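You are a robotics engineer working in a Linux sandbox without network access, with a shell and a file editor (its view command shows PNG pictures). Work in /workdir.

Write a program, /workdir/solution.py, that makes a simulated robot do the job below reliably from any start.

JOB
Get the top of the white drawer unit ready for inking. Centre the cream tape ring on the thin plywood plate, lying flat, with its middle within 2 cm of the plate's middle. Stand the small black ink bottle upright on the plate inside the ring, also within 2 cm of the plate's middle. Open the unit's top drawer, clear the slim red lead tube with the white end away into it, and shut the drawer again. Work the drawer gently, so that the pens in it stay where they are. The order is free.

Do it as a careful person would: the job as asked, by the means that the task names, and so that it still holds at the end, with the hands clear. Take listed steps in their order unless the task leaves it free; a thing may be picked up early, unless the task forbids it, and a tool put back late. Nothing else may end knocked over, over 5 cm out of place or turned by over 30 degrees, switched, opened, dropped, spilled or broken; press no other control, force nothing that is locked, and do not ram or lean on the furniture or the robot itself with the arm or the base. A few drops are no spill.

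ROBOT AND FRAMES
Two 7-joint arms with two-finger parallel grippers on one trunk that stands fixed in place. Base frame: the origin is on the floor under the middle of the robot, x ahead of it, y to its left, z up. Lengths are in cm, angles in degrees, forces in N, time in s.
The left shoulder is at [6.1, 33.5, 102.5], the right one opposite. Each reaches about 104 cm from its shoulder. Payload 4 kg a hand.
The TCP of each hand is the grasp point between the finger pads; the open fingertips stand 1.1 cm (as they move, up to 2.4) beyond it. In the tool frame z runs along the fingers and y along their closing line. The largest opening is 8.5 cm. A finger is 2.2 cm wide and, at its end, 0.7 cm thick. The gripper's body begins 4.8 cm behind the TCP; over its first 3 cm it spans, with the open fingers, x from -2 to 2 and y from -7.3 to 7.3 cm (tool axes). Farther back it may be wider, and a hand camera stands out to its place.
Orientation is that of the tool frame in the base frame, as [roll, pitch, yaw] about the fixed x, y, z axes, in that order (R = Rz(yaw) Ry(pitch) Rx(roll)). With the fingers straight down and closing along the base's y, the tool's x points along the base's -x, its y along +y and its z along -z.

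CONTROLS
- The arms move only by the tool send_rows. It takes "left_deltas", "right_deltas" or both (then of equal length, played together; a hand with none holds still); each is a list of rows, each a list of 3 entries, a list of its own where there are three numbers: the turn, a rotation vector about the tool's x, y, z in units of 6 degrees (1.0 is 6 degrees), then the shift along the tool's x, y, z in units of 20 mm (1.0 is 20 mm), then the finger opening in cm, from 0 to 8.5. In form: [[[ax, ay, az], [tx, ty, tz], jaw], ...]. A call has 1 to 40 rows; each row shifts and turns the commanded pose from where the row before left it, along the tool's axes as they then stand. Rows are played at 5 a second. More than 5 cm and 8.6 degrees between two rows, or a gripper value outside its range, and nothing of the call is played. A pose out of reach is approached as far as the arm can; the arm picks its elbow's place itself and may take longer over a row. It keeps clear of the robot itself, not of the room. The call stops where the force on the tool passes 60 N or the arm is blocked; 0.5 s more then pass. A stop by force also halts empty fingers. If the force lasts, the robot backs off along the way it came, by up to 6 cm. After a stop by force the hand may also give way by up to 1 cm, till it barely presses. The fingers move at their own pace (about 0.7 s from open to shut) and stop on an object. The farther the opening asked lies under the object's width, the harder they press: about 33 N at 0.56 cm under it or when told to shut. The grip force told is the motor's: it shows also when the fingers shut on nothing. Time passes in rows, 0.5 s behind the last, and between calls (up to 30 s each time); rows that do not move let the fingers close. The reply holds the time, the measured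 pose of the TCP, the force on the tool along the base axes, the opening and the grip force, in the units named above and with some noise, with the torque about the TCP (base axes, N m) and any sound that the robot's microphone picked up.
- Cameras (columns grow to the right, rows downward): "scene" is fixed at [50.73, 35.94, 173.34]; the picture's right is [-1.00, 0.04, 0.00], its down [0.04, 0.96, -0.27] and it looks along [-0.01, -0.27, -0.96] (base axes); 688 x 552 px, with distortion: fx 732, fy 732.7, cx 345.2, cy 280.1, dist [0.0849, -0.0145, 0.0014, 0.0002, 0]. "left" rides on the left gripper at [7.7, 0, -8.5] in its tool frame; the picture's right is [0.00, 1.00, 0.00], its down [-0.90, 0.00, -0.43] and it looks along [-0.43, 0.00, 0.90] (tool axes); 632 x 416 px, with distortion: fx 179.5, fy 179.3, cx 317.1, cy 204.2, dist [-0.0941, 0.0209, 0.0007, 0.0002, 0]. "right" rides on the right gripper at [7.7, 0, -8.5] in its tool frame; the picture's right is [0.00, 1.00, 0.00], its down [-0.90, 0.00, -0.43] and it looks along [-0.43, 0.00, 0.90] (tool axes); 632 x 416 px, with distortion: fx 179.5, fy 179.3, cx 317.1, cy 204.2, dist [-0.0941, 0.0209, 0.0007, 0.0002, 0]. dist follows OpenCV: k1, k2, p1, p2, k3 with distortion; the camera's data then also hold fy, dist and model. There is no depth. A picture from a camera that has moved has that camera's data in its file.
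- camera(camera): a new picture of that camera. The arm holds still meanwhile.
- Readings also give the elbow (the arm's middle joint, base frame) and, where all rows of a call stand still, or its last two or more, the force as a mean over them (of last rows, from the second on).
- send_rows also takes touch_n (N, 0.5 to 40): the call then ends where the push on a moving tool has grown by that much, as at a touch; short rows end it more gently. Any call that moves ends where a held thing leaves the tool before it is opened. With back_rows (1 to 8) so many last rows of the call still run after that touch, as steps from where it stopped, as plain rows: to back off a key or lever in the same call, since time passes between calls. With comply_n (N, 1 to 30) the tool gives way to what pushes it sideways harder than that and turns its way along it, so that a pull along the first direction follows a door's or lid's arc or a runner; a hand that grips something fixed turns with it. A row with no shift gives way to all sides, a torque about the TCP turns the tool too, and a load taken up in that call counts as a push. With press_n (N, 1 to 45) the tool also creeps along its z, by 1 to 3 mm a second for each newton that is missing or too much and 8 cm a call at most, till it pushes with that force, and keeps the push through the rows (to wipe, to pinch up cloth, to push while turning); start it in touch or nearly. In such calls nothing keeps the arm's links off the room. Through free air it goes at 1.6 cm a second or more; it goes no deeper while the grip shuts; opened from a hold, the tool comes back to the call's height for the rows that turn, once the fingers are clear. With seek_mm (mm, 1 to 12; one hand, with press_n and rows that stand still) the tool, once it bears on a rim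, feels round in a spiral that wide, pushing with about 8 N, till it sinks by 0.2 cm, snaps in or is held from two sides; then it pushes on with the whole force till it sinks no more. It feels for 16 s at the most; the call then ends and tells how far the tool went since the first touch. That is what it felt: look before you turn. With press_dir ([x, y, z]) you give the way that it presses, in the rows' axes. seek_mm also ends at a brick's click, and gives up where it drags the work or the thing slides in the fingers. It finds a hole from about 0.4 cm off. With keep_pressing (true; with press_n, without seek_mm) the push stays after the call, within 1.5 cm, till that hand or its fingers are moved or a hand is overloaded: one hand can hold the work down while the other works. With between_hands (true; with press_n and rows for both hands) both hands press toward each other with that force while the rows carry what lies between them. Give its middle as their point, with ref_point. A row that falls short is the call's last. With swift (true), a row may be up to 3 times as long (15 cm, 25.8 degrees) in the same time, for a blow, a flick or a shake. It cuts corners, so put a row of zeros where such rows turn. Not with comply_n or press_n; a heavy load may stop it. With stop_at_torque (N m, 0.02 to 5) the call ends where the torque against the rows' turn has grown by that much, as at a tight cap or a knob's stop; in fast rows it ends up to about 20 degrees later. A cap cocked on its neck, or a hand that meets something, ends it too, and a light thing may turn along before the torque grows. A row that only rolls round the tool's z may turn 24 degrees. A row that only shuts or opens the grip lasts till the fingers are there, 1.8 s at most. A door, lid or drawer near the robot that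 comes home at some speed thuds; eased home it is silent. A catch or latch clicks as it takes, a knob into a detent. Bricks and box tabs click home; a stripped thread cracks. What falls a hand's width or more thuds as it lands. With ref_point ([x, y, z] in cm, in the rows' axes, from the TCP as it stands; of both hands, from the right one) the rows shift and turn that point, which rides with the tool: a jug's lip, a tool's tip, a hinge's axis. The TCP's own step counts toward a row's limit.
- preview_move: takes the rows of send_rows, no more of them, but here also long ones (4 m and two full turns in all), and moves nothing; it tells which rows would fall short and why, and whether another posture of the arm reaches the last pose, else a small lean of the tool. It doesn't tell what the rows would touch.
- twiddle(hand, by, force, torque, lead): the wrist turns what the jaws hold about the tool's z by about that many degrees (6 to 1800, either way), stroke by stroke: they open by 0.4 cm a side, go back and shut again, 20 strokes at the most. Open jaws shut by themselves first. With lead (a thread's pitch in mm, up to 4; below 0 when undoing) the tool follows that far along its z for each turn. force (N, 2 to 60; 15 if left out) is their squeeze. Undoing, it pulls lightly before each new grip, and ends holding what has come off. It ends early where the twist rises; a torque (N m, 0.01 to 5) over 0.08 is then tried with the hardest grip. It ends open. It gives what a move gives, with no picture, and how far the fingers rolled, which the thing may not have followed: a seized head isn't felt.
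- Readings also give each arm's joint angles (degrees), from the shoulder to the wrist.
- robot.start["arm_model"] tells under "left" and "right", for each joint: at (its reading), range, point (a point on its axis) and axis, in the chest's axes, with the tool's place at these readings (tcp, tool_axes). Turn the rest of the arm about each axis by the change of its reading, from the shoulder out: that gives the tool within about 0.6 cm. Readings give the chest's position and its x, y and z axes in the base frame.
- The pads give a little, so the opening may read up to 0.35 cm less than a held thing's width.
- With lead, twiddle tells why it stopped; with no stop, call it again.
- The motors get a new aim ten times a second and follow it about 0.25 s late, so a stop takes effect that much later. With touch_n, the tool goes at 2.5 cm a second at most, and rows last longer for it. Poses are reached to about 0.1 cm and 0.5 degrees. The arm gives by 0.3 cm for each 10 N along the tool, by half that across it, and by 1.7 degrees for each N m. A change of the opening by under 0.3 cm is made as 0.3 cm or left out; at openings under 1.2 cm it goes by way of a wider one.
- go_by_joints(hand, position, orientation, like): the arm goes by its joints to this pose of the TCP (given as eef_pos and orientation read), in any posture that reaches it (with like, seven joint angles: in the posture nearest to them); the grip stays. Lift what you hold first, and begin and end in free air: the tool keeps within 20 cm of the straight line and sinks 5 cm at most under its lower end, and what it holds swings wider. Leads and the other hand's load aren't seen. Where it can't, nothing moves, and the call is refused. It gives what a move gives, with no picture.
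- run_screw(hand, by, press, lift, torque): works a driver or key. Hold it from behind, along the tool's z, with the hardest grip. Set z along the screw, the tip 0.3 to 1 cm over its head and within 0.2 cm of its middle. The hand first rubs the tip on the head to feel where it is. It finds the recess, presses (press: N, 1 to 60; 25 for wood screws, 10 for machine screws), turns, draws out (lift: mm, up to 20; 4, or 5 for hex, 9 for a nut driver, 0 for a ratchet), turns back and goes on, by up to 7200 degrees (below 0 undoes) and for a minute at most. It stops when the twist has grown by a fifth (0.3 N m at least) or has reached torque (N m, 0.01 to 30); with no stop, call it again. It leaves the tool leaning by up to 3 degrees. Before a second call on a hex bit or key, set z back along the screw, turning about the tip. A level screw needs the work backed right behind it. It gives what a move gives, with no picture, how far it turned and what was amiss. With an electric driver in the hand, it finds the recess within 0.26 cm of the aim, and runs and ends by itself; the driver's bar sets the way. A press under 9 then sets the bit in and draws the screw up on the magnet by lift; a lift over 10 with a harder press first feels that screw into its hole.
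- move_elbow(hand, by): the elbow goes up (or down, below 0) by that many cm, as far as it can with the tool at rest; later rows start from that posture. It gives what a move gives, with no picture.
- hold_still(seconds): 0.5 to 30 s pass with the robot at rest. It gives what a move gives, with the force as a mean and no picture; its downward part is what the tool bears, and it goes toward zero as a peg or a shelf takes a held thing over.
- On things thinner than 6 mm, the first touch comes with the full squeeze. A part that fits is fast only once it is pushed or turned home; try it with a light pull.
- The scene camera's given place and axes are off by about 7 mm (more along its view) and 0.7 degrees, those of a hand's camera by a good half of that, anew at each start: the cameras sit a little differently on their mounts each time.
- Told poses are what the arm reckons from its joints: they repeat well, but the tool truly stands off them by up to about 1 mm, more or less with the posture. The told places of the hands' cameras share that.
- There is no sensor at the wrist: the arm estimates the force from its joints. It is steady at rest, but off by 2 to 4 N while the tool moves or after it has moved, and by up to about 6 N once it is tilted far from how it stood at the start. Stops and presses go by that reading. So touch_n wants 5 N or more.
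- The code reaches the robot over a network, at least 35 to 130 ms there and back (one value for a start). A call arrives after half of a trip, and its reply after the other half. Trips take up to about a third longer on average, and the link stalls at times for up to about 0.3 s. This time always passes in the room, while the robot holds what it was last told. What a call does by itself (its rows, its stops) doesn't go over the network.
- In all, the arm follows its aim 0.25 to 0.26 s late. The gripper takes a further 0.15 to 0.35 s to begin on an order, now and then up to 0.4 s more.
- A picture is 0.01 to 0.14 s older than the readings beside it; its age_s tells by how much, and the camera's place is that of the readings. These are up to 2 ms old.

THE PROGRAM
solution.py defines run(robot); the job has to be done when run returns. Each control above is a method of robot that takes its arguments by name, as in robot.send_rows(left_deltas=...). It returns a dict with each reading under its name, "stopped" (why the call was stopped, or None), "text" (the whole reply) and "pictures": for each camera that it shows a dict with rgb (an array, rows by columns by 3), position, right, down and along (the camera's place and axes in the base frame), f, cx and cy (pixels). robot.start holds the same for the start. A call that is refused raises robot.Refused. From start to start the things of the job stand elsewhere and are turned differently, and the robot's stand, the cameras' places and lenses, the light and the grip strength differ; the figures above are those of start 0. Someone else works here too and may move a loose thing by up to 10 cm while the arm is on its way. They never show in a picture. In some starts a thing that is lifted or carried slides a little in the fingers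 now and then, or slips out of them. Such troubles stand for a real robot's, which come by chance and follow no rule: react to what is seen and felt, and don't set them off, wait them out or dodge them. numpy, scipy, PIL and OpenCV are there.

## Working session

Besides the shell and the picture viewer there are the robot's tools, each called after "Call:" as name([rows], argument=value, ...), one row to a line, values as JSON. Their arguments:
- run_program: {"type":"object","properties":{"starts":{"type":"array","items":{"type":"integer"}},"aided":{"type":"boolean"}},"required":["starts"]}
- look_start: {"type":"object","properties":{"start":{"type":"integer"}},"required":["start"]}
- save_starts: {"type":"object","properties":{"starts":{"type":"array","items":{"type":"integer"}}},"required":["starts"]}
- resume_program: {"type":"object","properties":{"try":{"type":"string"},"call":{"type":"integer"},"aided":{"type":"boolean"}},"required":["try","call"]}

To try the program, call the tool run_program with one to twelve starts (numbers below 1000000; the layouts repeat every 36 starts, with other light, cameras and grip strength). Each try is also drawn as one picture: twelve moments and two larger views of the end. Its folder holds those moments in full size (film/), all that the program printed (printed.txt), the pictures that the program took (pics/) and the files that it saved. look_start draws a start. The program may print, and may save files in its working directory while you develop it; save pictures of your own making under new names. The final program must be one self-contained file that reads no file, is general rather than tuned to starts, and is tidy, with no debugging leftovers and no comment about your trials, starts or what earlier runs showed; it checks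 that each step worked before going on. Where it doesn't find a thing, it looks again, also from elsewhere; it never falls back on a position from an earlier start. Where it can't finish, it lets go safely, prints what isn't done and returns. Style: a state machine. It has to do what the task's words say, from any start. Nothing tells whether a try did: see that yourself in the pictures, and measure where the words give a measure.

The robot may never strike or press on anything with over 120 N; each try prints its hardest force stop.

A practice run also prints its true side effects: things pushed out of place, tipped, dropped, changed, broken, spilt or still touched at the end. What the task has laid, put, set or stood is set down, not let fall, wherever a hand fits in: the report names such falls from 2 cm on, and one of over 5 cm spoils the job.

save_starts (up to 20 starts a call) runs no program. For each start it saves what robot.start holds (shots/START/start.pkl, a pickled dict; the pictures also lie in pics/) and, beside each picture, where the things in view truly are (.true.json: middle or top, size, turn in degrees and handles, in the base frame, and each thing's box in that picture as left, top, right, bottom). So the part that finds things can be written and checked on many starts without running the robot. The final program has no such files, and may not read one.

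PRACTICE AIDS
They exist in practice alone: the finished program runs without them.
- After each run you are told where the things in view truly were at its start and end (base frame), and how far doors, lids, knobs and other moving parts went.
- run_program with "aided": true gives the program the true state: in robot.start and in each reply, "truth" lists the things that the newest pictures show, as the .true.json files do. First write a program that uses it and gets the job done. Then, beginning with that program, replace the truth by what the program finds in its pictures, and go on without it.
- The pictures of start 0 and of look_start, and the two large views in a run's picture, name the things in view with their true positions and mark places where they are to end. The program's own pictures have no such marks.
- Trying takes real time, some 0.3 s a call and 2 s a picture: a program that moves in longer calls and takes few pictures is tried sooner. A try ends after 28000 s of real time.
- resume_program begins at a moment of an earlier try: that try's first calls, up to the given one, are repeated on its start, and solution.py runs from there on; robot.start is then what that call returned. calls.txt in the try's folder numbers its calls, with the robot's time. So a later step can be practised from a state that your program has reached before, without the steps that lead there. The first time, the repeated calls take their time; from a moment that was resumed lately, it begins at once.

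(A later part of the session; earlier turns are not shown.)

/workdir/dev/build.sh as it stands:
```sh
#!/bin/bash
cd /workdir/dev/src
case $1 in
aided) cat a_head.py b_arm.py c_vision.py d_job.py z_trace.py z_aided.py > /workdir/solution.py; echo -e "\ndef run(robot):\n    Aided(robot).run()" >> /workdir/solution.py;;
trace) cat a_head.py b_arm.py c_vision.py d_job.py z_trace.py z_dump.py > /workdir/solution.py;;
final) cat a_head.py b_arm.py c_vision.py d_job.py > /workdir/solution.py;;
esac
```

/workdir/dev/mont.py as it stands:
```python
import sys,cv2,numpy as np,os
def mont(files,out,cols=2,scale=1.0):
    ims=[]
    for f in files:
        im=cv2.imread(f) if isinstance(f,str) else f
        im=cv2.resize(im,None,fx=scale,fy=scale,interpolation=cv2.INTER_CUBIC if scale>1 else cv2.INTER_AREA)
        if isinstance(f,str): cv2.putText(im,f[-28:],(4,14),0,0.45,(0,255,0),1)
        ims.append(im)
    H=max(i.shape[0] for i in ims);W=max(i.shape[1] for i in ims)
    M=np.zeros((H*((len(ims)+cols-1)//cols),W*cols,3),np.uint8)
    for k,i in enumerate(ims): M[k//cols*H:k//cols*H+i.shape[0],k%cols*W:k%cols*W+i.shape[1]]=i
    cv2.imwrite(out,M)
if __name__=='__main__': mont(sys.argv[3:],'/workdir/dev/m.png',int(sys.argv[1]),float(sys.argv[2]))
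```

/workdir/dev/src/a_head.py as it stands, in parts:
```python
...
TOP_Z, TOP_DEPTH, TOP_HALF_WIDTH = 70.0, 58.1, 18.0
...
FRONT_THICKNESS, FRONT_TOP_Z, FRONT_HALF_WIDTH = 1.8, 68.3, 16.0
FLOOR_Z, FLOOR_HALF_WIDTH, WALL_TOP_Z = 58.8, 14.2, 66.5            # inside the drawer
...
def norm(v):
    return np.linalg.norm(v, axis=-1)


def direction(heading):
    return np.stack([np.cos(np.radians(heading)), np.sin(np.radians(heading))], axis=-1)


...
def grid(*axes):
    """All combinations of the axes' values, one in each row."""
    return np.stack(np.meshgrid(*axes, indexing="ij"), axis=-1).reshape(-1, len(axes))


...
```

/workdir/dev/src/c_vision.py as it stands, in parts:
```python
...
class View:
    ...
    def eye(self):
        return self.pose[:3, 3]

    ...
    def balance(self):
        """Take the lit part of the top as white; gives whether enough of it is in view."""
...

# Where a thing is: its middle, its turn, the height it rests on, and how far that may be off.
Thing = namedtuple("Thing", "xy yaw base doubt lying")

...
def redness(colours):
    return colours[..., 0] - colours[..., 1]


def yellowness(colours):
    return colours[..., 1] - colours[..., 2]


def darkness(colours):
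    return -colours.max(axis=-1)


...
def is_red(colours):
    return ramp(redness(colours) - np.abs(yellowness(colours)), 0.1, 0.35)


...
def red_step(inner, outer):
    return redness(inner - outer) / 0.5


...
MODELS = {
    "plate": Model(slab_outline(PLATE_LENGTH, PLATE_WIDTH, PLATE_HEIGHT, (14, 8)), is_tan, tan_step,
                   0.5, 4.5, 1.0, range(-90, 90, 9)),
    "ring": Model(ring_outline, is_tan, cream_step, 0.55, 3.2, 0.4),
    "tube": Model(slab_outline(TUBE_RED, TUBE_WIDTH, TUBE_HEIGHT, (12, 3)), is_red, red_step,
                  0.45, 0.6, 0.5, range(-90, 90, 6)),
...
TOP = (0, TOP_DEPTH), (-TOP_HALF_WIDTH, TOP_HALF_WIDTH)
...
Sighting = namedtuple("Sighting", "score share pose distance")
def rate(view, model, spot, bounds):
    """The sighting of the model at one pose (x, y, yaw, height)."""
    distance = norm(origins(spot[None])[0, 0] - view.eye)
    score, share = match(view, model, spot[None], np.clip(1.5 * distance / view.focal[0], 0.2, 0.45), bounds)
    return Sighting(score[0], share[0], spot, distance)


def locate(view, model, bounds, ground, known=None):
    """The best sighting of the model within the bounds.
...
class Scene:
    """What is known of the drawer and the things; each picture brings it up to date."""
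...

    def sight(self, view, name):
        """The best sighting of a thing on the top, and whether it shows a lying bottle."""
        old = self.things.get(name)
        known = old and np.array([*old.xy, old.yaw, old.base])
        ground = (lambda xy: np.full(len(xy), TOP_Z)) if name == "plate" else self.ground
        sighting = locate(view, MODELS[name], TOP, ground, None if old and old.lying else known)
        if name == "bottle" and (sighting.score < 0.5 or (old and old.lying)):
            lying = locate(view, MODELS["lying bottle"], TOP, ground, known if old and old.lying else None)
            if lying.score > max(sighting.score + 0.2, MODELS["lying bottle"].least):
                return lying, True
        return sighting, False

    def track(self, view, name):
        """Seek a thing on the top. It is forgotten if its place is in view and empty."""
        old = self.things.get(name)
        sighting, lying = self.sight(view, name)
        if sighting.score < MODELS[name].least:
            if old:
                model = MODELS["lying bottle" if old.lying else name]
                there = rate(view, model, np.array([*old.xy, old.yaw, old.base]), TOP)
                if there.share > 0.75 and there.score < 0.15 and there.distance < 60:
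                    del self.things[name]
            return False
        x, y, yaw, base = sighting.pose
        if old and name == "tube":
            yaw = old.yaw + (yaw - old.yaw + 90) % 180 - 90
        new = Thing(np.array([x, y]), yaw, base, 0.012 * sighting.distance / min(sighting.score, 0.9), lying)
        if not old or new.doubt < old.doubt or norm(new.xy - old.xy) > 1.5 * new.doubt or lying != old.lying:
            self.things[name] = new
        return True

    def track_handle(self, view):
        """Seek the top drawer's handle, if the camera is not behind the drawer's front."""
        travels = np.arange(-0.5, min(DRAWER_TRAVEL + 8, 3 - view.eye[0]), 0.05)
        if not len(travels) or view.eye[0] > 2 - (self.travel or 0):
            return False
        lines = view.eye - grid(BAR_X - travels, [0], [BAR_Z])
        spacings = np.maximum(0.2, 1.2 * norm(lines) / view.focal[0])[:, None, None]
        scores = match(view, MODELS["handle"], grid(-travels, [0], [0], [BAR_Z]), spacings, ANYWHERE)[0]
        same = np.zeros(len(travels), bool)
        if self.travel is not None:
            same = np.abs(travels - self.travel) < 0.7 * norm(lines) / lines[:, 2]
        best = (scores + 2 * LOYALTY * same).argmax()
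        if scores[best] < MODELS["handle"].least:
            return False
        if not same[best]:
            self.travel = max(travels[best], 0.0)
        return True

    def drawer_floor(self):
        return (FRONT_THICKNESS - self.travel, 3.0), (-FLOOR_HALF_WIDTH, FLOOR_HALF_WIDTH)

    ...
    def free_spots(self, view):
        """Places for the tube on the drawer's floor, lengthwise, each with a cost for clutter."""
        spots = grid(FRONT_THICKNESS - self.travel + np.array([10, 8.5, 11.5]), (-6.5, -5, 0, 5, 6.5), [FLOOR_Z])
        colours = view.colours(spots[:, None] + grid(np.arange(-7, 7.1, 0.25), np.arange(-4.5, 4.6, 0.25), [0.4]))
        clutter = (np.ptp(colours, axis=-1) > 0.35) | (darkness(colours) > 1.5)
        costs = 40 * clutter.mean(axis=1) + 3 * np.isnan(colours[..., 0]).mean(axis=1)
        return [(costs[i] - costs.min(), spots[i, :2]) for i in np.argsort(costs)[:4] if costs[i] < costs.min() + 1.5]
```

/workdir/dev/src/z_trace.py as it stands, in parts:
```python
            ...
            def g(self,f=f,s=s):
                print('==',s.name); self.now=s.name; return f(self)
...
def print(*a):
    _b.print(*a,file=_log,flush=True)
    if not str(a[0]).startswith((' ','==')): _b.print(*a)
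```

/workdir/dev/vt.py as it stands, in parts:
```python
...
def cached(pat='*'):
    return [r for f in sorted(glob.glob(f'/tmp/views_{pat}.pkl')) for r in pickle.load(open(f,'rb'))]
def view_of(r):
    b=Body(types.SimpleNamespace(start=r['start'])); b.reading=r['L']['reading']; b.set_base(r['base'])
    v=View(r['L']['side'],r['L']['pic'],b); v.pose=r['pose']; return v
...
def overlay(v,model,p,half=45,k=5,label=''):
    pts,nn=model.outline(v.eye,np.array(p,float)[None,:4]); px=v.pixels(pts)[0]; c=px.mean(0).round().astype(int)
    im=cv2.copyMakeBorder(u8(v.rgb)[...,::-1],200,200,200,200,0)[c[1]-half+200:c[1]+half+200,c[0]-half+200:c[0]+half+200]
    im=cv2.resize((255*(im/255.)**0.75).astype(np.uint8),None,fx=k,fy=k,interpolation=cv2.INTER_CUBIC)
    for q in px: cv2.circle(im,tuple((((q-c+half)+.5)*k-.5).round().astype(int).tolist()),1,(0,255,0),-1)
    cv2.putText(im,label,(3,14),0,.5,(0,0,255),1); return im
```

View /workdir/dev/m.png

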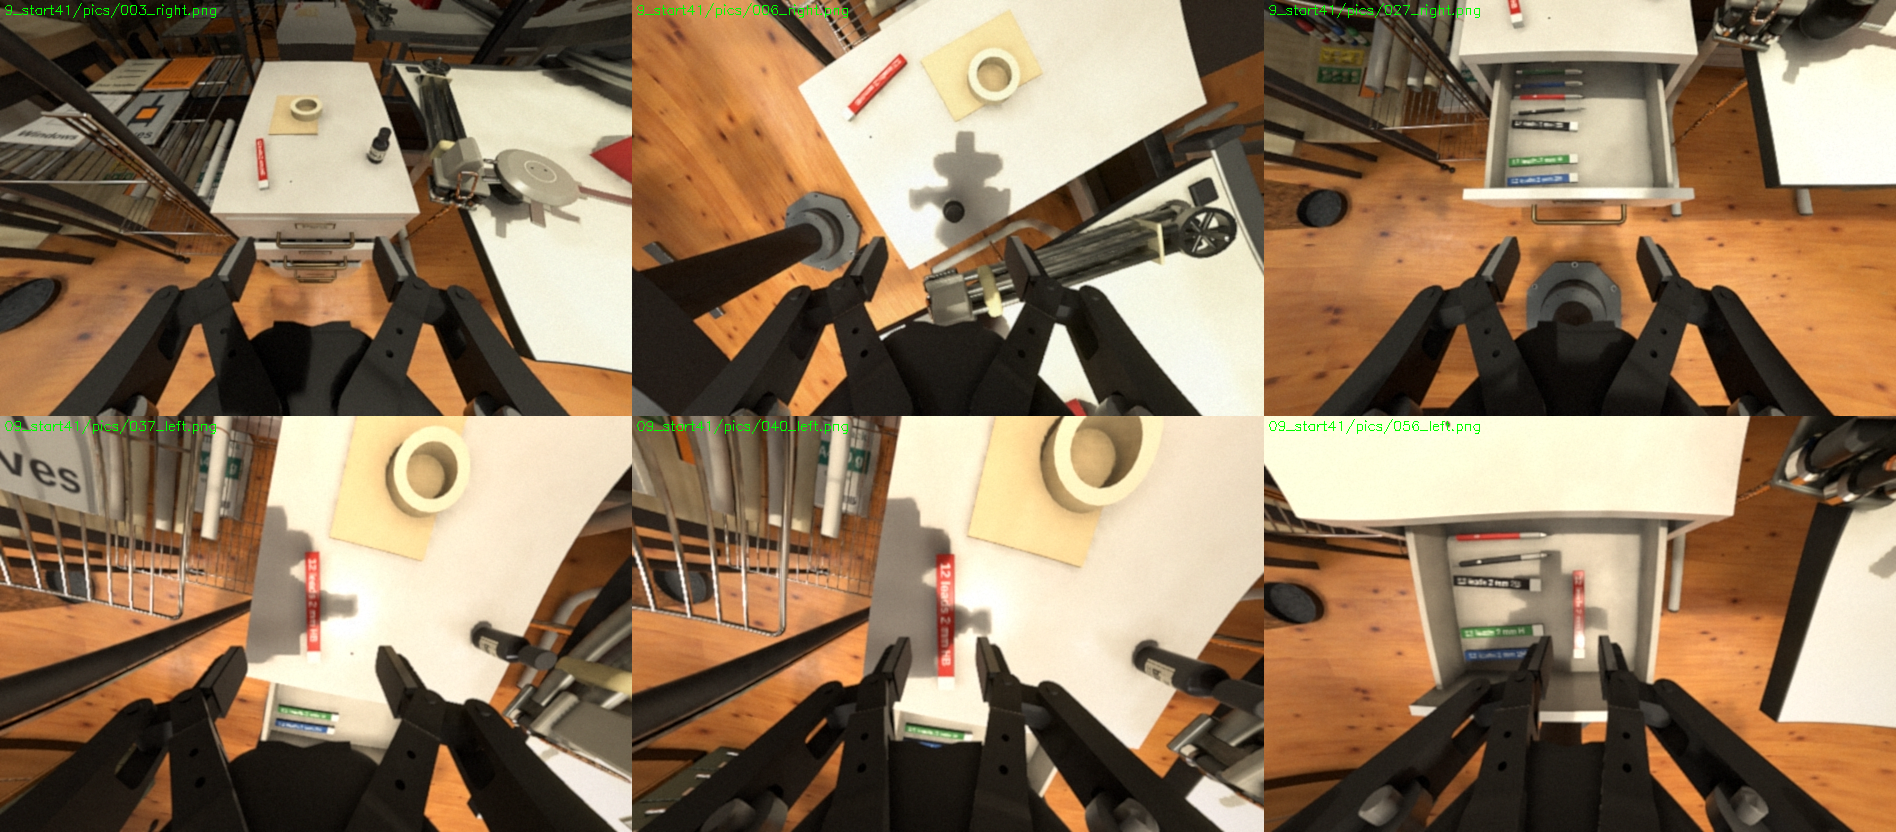

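```bash
cd /workdir/dev; python - <<'E'
s=open('src/c_vision.py').read()
a=s.index('    def sight(self, view, name):'); b=s.index('    def track_handle')
s=s[:a]+'''    def sight(self, view, name):
        """The best sighting of a thing on the top, and whether it shows a lying bottle."""
        old = self.things.get(name)
        ground = (lambda xy: np.full(len(xy), TOP_Z)) if name == "plate" else self.ground
        sighting = locate(view, MODELS[name], TOP, ground, old.pose if old and not old.lying else None)
        if name == "bottle" and (not old or old.lying or self.is_gone(view, name)):
            # At a slant, an upright bottle looks much like a lying one: the doubt goes to upright.
            lying = locate(view, MODELS["lying bottle"], TOP, ground, old.pose if old and old.lying else None)
            if lying.score > max(sighting.score + 0.25, MODELS["lying bottle"].least) and lying.share > 0.8:
                return lying, True
        return sighting, False

    def is_gone(self, view, name):
        """Whether the thing's known place is in view and empty."""
        old = self.things[name]
        there = rate(view, MODELS["lying bottle" if old.lying else name], old.pose, TOP)
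        return there.share > 0.75 and there.score < 0.15 and there.distance < 60

    def track(self, view, name):
        """Seek a thing on the top, and keep the better of the old and the new measurement."""
        old = self.things.get(name)
        sighting, lying = self.sight(view, name)
        if sighting.score < MODELS[name].least:
            if old and self.is_gone(view, name):
                del self.things[name]
            return False
        x, y, yaw, base = sighting.pose
        if old and name == "tube":
            yaw = old.yaw + (yaw - old.yaw + 90) % 180 - 90
        new = Thing(np.array([x, y]), yaw, base, 0.012 * sighting.distance / min(sighting.score, 0.9), lying)
        if not old or new.doubt < old.doubt or norm(new.xy - old.xy) > 1.5 * new.doubt or lying != old.lying:
            self.things[name] = new
        return True

'''+s[b:]
s=s.replace('''# Where a thing is: its middle, its turn, the height it rests on, and how far that may be off.
Thing = namedtuple("Thing", "xy yaw base doubt lying")''','''class Thing(namedtuple("Thing", "xy yaw base doubt lying")):
    """Where a thing is: its middle, its turn, the height it rests on, and how far that may be off."""

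    @property
    def pose(self):
        return np.array([*self.xy, self.yaw, self.base])''')
a=s.index('        spots = grid(FRONT_THICKNESS - self.travel'); b=s.index('\n\n',s.index('return [(costs[i]'))
s=s[:a]+'''        front = FRONT_THICKNESS - self.travel
        spots = grid(front + np.array([10, 8.5, 11.5]), (-6.5, -5, -2.5, 0, 2.5, 5, 6.5))
        floor = grid(np.arange(front + 1, 0, 0.25), np.arange(-12.5, 12.6, 0.25), [FLOOR_Z + 0.4])
        colours = view.colours(floor)
        clutter = (np.ptp(colours, axis=1) > 0.45) | (darkness(colours) > 1.5)
        costs = np.exp(-np.abs(spots[:, 1:] - floor[:, 1]) / 2.5) @ clutter / 15 + np.abs(spots[:, 0] - front - 10) / 10
        return [(costs[i] - costs.min(), spots[i]) for i in np.argsort(costs)[:5] if costs[i] < costs.min() + 3]'''+s[b:]
open('src/c_vision.py','w').write(s)
E
./build.sh trace; python mkviews.py 009; cat > t.py <<'E'
from vt import *
RR=cached(); ims=[]
for r in RR:
    if r['T']['travel']>20 and r['pose'][2,3]>80 and r['pose'][0,3]<0 and not r['held']:
        v=view_of(r)
        if not v.balance(): v.top_colour=np.full(3,np.nanpercentile(v.white,92))
        S=Scene(); S.travel=r['T']['travel']; t=r['T'].get('tube'); inside=t is not None and t[3]<62
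        s=locate(v,MODELS['tube'],S.drawer_floor(),lambda xy:np.full(len(xy),FLOOR_Z))
        print(r['id'],v.eye.round(),'IN' if inside else '--','%.2f %.1f'%(s.score,s.share),s.pose.round(1),'' if inside else [(round(float(c),2),p.round(1).tolist()) for c,p in S.free_spots(v)][:5:2])
E
python t.py
```

```text
0/5 [-23.  -8.  90.] -- 0.57 0.5 [  1.5   8.9 -91.9  58.8] [(0.0, [-10.1, -6.5]), (0.15, [-8.6, -6.5]), (0.33, [-11.6, -5.0])]
0/7 [-17.  -6.  84.] IN 0.92 1.0 [-9.3 -6.5 -0.4 58.8] 
3/5 [-22.  -7.  90.] -- 0.59 0.5 [  1.3   9.  -92.   58.8] [(0.0, [-10.2, -6.5]), (0.15, [-8.7, -6.5]), (0.37, [-11.7, -5.0])]
3/7 [-17.  -6.  83.] IN 0.85 1.0 [-9.3 -6.4 -0.3 58.8] 
1/5 [-25.   1.  90.] -- 0.59 0.5 [  1.5   8.8 -91.6  58.8] [(0.0, [-10.1, -6.5]), (0.15, [-11.6, -6.5]), (0.28, [-11.6, -5.0])]
1/8 [-3. -6. 85.] IN 0.45 0.9 [ 0.9  8.9 89.3 58.8] 
10/5 [-25.  -1.  90.] -- 0.57 0.5 [  1.5   8.7 -90.8  58.8] [(0.0, [-10.1, -6.5]), (0.15, [-8.6, -6.5]), (0.3, [-11.6, -5.0])]
10/8 [-4. -7. 84.] IN 0.45 0.9 [ 1.1  8.8 88.9 58.8] 
13/5 [-16.   0.  91.] -- 0.53 0.5 [  1.5   8.8 -91.6  58.8] [(0.0, [-10.2, -6.5]), (0.11, [-10.2, -2.5]), (0.15, [-8.7, -6.5])]
13/8 [-18.  -7.  84.] IN 0.92 1.0 [-10.9  -6.5   0.5  58.8] 
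14/5 [-25.   0.  91.] -- 0.58 0.5 [  1.5   8.9 -91.9  58.8] [(0.0, [-10.2, -6.5]), (0.15, [-11.7, -6.5]), (0.28, [-11.7, -5.0])]
14/8 [-3. -7. 86.] IN 0.46 0.8 [  1.2   9.1 -90.8  58.8] 
16/5 [-16.  -1.  92.] -- 0.54 0.7 [  1.3   8.7 -93.   58.8] [(0.0, [-10.2, -6.5]), (0.15, [-11.7, -6.5]), (0.2, [-11.7, -5.0])]
16/8 [-6. -7. 84.] IN 0.78 1.0 [-10.7  -6.6   0.6  58.8] 
16/9 [-2. -0. 97.] IN 0.38 0.6 [  0.9   8.8 -90.8  58.8] 
17/5 [-25.   0.  90.] -- 0.60 0.5 [  1.4   8.7 -92.2  58.8] [(0.0, [-10.2, -6.5]), (0.15, [-8.7, -6.5]), (0.34, [-11.7, -5.0])]
17/8 [-5. -6. 85.] IN 0.45 0.9 [ 1.   8.8 89.3 58.8] 
2/5 [-24.  -4.  90.] -- 0.58 0.5 [  1.6   8.8 -92.2  58.8] [(0.0, [-10.1, -6.5]), (0.15, [-11.6, -6.5]), (0.28, [-11.6, -5.0])]
2/8 [-18.  -6.  83.] IN 0.94 1.0 [-10.8  -6.6  -0.4  58.8] 
22/5 [-17.  -0.  91.] -- 0.45 0.9 [ 1.2  8.7 89.3 58.8] [(0.0, [-10.3, -6.5]), (0.15, [-11.8, -6.5]), (0.2, [-11.8, -5.0])]
22/8 [-6. -7. 85.] IN 0.72 1.0 [-7.8 -6.5 -0.4 58.8] 
27/5 [-22.  -7.  89.] -- 0.56 0.5 [  1.5   8.9 -91.1  58.8] [(0.0, [-10.1, -6.5]), (0.15, [-8.6, -6.5]), (0.31, [-11.6, -5.0])]
27/9 [-2.  0. 96.] IN 0.27 0.7 [  1.1   8.8 -90.   58.8] 
29/5 [-16.  -1.  92.] -- 0.53 0.6 [  1.4   8.8 -92.   58.8] [(0.0, [-10.2, -6.5]), (0.15, [-11.7, -6.5]), (0.23, [-11.7, -5.0])]
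29/8 [-5. -7. 85.] IN 0.85 1.0 [-9.3 -6.5  0.  58.8] 
31/5 [-25.  -0.  90.] -- 0.59 0.5 [  1.4   8.8 -92.3  58.8] [(0.0, [-10.3, -6.5]), (0.15, [-11.8, -6.5]), (0.27, [-11.8, -5.0])]
31/8 [-2. -0. 96.] -- 0.43 0.7 [ 1.   8.7 89.  58.8] [(0.0, [-10.3, -6.5]), (0.15, [-11.8, -6.5]), (0.26, [-11.8, -5.0])]
31/15 [-25.  -0.  90.] -- 0.59 0.5 [  1.3   8.8 -91.1  58.8] [(0.0, [-10.3, -6.5]), (0.15, [-11.8, -6.5]), (0.3, [-11.8, -5.0])]
31/18 [-5. -7. 85.] IN 0.45 0.9 [ 1.   8.8 89.4 58.8] 
4/5 [-25.   0.  91.] -- 0.59 0.5 [  1.5   8.8 -91.8  58.8] [(0.0, [-10.1, -6.5]), (0.15, [-8.6, -6.5]), (0.32, [-11.6, -5.0])]
4/8 [-18.  -7.  85.] IN 0.93 1.0 [-9.3 -6.8 -0.1 58.8] 
41/5 [-25.  -0.  92.] -- 0.59 0.5 [  1.4   8.8 -92.2  58.8] [(0.0, [-10.2, -6.5]), (0.15, [-11.7, -6.5]), (0.26, [-11.7, -5.0])]
41/8 [-5. -5. 85.] IN 0.52 1.0 [-10.1  -5.    0.1  58.8] 
```

```bash
cd /workdir/dev; cat > t.py <<'E'
from vt import *
RR=cached(); ims=[]
for r in RR:
    if r['id'] in('1/8','10/8','14/8','17/8','31/18','41/8'):
        v=view_of(r)
        if not v.balance(): v.top_colour=np.full(3,np.nanpercentile(v.white,92))
        S=Scene(); S.travel=r['T']['travel']; t=r['T'].get('tube')
        s=locate(v,MODELS['tube'],(S.drawer_floor()[0],(-12,-1.5)),lambda xy:np.full(len(xy),FLOOR_Z))
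        print(r['id'],v.eye.round(),'%.2f %.1f'%(s.score,s.share),s.pose.round(1),t.round(1))
        v.rgb[np.isnan(v.white)]*=[0.5,0.5,2]
        ims.append(overlay(v,MODELS['tube'],t,half=60,k=4,label=r['id']))
mont(ims,'m.png',3)
E
python t.py
```

```text
1/8 [-3. -6. 85.] 0.19 1.0 [-9.5 -6.5 -0.2 58.8] [ -11.6   -6.5 -180.1   58.8    0. ]
10/8 [-4. -7. 84.] 0.36 0.8 [-14.4  -6.5   0.2  58.8] [-11.2  -6.4  -0.   58.8   0. ]
14/8 [-3. -7. 86.] 0.49 1.0 [-9.2 -6.5  0.1 58.8] [ -10.1   -6.8 -179.9   58.8    0. ]
17/8 [-5. -6. 85.] 0.41 1.0 [-11.4  -6.6   0.5  58.8] [-10.3  -6.6   0.1  58.8   0. ]
31/18 [-5. -7. 85.] 0.40 1.0 [-11.7  -6.6   1.5  58.8] [-10.2  -6.6   0.1  58.8   0. ]
41/8 [-5. -5. 85.] 0.53 1.0 [-10.1  -5.   -0.1  58.8] [ -10.7   -5.  -180.1   58.8    0. ]
```

View /workdir/dev/m.png

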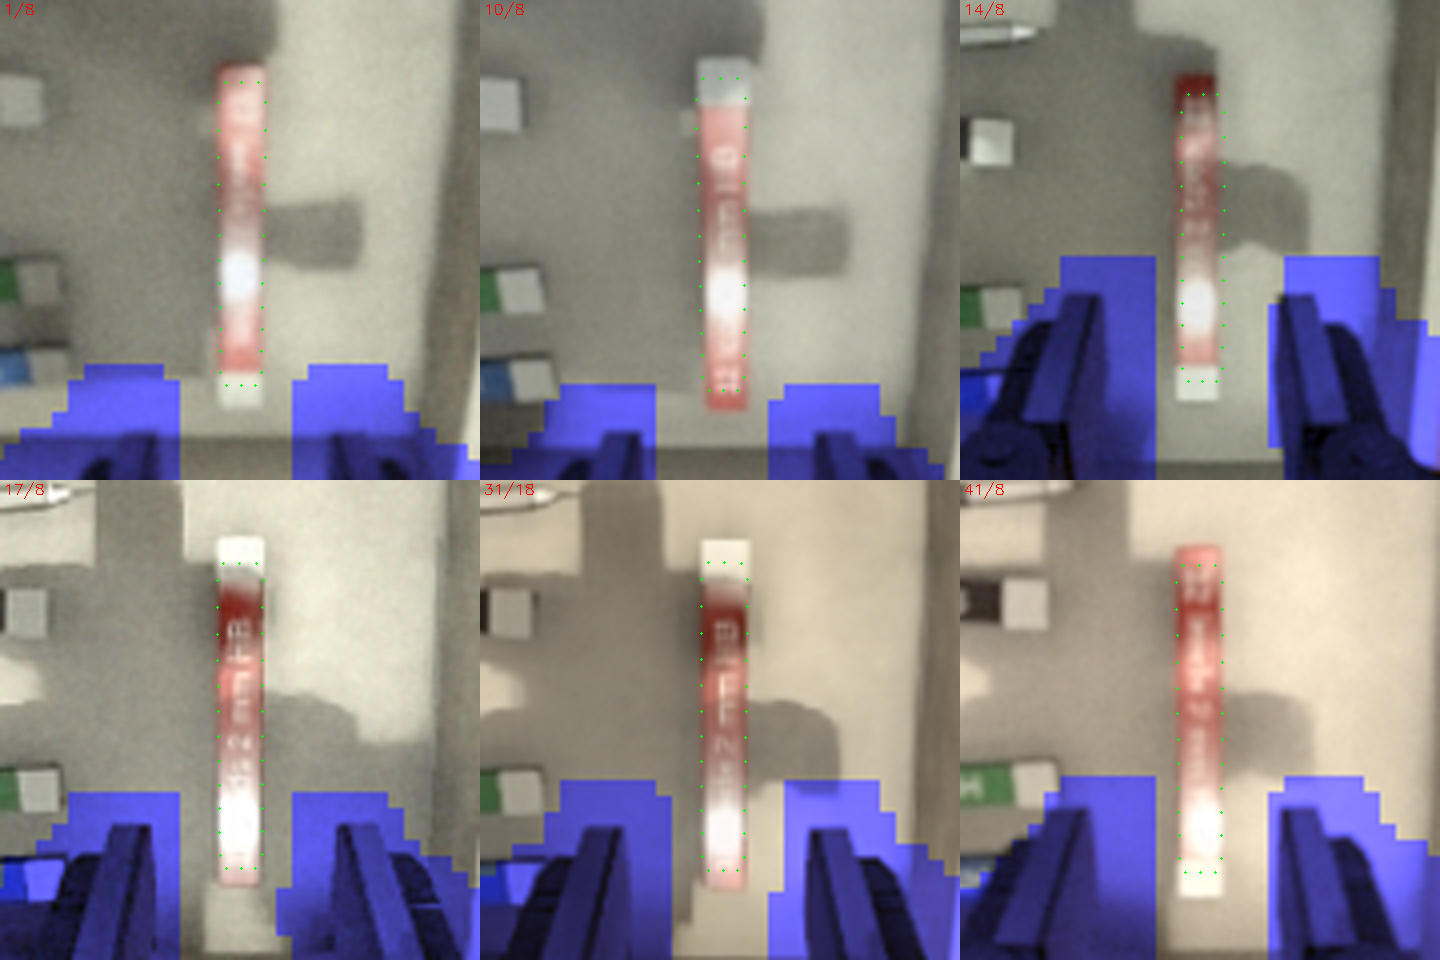

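```bash
cd /workdir/dev; cat > td.py <<'E'
from vt import *
RR=cached(os.environ.get('PAT','*'))
def one(i):
    r=RR[i]; out=[]
    if r['held'] or r['pose'][2,3]<78: return out
    v=view_of(r)
    if not v.balance(): return out
    T=r['T']; P=T.get('plate',np.array([27.2,5,0]))
    ground=lambda xy: TOP_Z+0.4*((abs(xy-P[:2])<[8,5.5]).all(axis=1))
    for n in sys.argv[1:]:
        m=MODELS[n]; t0=time.process_time()
        s=locate(v,m,TOP,ground if n!='plate' else lambda xy:0*xy[:,0]+TOP_Z); p=s.pose if s.score>0 else None
        t=T.get(n.split()[-1]); on=t is not None and 69.9<t[3]<70.5 and (n!='bottle' or t[4]<20)
        there=rate(v,m,t[:4],TOP) if on else Sighting(0,0,0,0)
        e=None if p is None or not on else p[:3]-t[:3]
        if e is not None and n=='tube':
            u=direction(t[2]); e[:2]=(abs(e[:2]@u)-0.65)/2,np.cross(np.r_[u,0],np.r_[e[:2],0])[2]
        elif e is not None:
            h=v.pose[:2,0]/norm(v.pose[:2,0]); e[:2]=e[:2]@[-h[1],h[0]],e[:2]@h
        if e is not None: e[2]=(e[2]+90)%180-90 if n in('tube','plate') else 0
        out.append(dict(i=i,id=r['id'],n=n,p=p,sc=s.score,fshare=s.share,e=e,share=there.share,there=there.score,dist=there.distance,cpu=time.process_time()-t0,eye=v.eye,inring=n=='bottle' and on and t[3]>70.2))
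    return out
if __name__=='__main__':
    from multiprocessing import Pool
    R=sum(Pool(2).map(one,range(len(RR))),[]); pickle.dump(R,open('/tmp/det.pkl','wb'))
    for n in sys.argv[1:]:
        A=[r for r in R if r['n']==n]
        good=[r for r in A if r['e'] is not None and norm(r['e'][:2])<0.9 and n!='lying bottle']; bad=[r for r in A if r['p'] is not None and not any(r is g for g in good)]
        print('==',n,len(A),'good',len(good),'cpu %.2f'%np.mean([r['cpu'] for r in A]))
        for lo,hi,ir in((0,28,0),(28,99,0),(0,28,1),(28,99,1)):
            G=[r for r in good if lo<r['dist']<hi and r['share']>0.7 and r['inring']==ir]
            if G: E=np.array([r['e'] for r in G]); print('  dist',lo,hi,'in ring'*ir,len(G),'mean',E.mean(0).round(2),'sd',E.std(0).round(2),'max',abs(E).max(0).round(2),'score',np.percentile([r['sc'] for r in G],(0,10,50)).round(2),'at truth',np.percentile([r['there'] for r in G],(0,10)).round(2))
        print('  lowest good',[(r['id'],round(float(r['sc']),2)) for r in sorted([g for g in good if g['share']>.7],key=lambda r:r['sc'])[:5]])
        print('  worst good',[(r['id'],round(float(norm(r['e'][:2])),2),round(float(r['sc']),2),round(float(r['share']),1)) for r in sorted([g for g in good if g['sc']>MODELS[n].least],key=lambda r:-norm(r['e'][:2]))[:5]])
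        print('  top bad',[(r['id'],round(float(r['sc']),2),round(float(r['fshare']),1),None if r['e'] is None else round(float(norm(r['e'][:2])),1)) for r in sorted(bad,key=lambda r:-r['sc'])[:6]])
        print('  missed',[(r['id'],round(float(r['sc']),2),round(float(r['there']),2)) for r in A if r['share']>.7 and not any(r is g for g in good) and n!='lying bottle'][:10])
E
python - <<'E'
s=open('src/c_vision.py').read()
s=s.replace("np.abs(yellowness(colours)), 0.1, 0.35)","np.abs(yellowness(colours)), 0.03, 0.13)").replace("return redness(inner - outer) / 0.5","return redness(inner - outer) / 0.3")
open('src/c_vision.py','w').write(s)
E
time python td.py tube ring bottle
```

```text
== tube 188 good 67 cpu 0.06
  dist 0 28  29 mean [ 0.07 -0.01 -0.  ] sd [0.08 0.13 0.33] max [0.25 0.39 0.68] score [0.95 0.98 1.  ] at truth [-0.33  0.41]
  dist 28 99  33 mean [ 0.1  -0.02  0.06] sd [0.16 0.09 0.38] max [0.74 0.2  0.86] score [0.84 0.91 1.  ] at truth [0.6  0.63]
  lowest good [('31/12', 0.84), ('0/5', 0.86), ('10/5', 0.88), ('14/5', 0.89), ('41/1', 0.95)]
  worst good [('0/5', 0.75, 0.86, 1.0), ('29/5', 0.6, 1.0, 0.9), ('3/6', 0.41, 0.97, 1.0), ('4/6', 0.28, 1.0, 1.0), ('31/2', 0.28, 1.0, 0.9)]
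  top bad [('41/5', 0.28, 0.6, 1.8), ('31/14', 0.14, 0.6, 1.9), ('29/17', 0.13, 0.5, None), ('17/16', 0.12, 0.4, None), ('1/17', 0.11, 1.0, None), ('13/17', 0.1, 0.5, None)]
  missed []
== ring 188 good 168 cpu 0.06
  dist 0 28  73 mean [-0.04 -0.04  0.  ] sd [0.12 0.15 0.  ] max [0.29 0.74 0.  ] score [0.48 0.75 0.89] at truth [0.25 0.67]
  dist 28 99  86 mean [ 0.01 -0.05  0.  ] sd [0.16 0.12 0.  ] max [0.41 0.28 0.  ] score [0.55 0.76 0.92] at truth [0.56 0.75]
  lowest good [('16/13', 0.48), ('16/12', 0.52), ('41/2', 0.55), ('22/11', 0.62), ('29/13', 0.68)]
  worst good [('3/6', 0.79, 0.96, 1.0), ('10/5', 0.52, 0.8, 0.6), ('22/14', 0.43, 0.89, 1.0), ('4/16', 0.4, 0.9, 1.0), ('4/13', 0.39, 0.9, 1.0)]
  top bad [('3/2', 0.6, 1.0, 1.5), ('31/5', 0.59, 1.0, 5.9), ('1/6', 0.56, 1.0, 1.4), ('31/15', 0.56, 0.7, 4.4), ('17/5', 0.52, 0.8, 5.8), ('4/6', 0.33, 1.0, 6.1)]
  missed [('3/2', 0.6, 0.47), ('1/6', 0.56, 0.52)]
== bottle 188 good 129 cpu 0.07
  dist 0 28  20 mean [ 0.14 -0.    0.  ] sd [0.23 0.11 0.  ] max [0.7  0.27 0.  ] score [0.4  0.48 0.61] at truth [0.36 0.42]
  dist 28 99  53 mean [0.05 0.07 0.  ] sd [0.15 0.12 0.  ] max [0.44 0.41 0.  ] score [0.51 0.68 0.82] at truth [0.43 0.6 ]
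  dist 0 28 in ring 12 mean [-0.03 -0.1   0.  ] sd [0.26 0.28 0.  ] max [0.65 0.75 0.  ] score [0.22 0.34 0.47] at truth [-0.11 -0.04]
  dist 28 99 in ring 9 mean [ 0.04 -0.    0.  ] sd [0.25 0.11 0.  ] max [0.56 0.19 0.  ] score [0.7  0.71 0.73] at truth [0.58 0.64]
  lowest good [('31/14', 0.22), ('13/16', 0.34), ('1/19', 0.39), ('0/12', 0.4), ('0/13', 0.42)]
  worst good [('27/16', 0.7, 0.59, 1.0), ('1/19', 0.68, 0.39, 1.0), ('27/19', 0.67, 0.48, 1.0), ('31/5', 0.65, 0.84, 0.7), ('0/12', 0.64, 0.4, 1.0)]
  top bad [('1/16', 0.41, 0.8, 2.3), ('17/15', 0.28, 1.0, 20.2), ('1/20', 0.26, 1.0, 4.4), ('31/21', 0.23, 1.0, 4.2), ('2/14', 0.22, 1.0, 20.1), ('17/18', 0.21, 1.0, 20.2)]
  missed [('1/16', 0.41, 0.48), ('1/20', 0.26, 0.55), ('31/21', 0.23, 0.68)]
real	0m22.970s
user	0m43.074s
sys	0m0.573s
```

```bash
cd /workdir; ls; ls dev dev/src; cat dev/build.sh; wc -l dev/src/*
```

```text
dev
pics
runs
shots
solution.py
start0
dev:
build.sh
common.py
hand.py
hand2.py
hand3.py
iktest.py
kin0.py
m.png
m_left0.jpg
m_left1.jpg
m_left2.jpg
m_right0.jpg
m_right1.jpg
m_right2.jpg
m_scene0.jpg
m_scene1.jpg
m_scene2.jpg
mkviews.py
mock.py
mont.py
probe_base.py
room.py
src
t.py
tab.py
td.py
th.py
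tm.py
tri1.py
tri2.py
tu.py
vt.py

dev/src:
a_head.py
b_arm.py
c_vision.py
d_job.py
z_aided.py
z_dump.py
z_trace.py
#!/bin/bash
cd /workdir/dev/src
case $1 in
aided) cat a_head.py b_arm.py c_vision.py d_job.py z_trace.py z_aided.py > /workdir/solution.py; echo -e "\ndef run(robot):\n    Aided(robot).run()" >> /workdir/solution.py;;
trace) cat a_head.py b_arm.py c_vision.py d_job.py z_trace.py z_dump.py > /workdir/solution.py;;
final) cat a_head.py b_arm.py c_vision.py d_job.py > /workdir/solution.py;;
esac
  154 dev/src/a_head.py
  385 dev/src/b_arm.py
  527 dev/src/c_vision.py
  507 dev/src/d_job.py
   28 dev/src/z_aided.py
   52 dev/src/z_dump.py
   33 dev/src/z_trace.py
 1686 total
```

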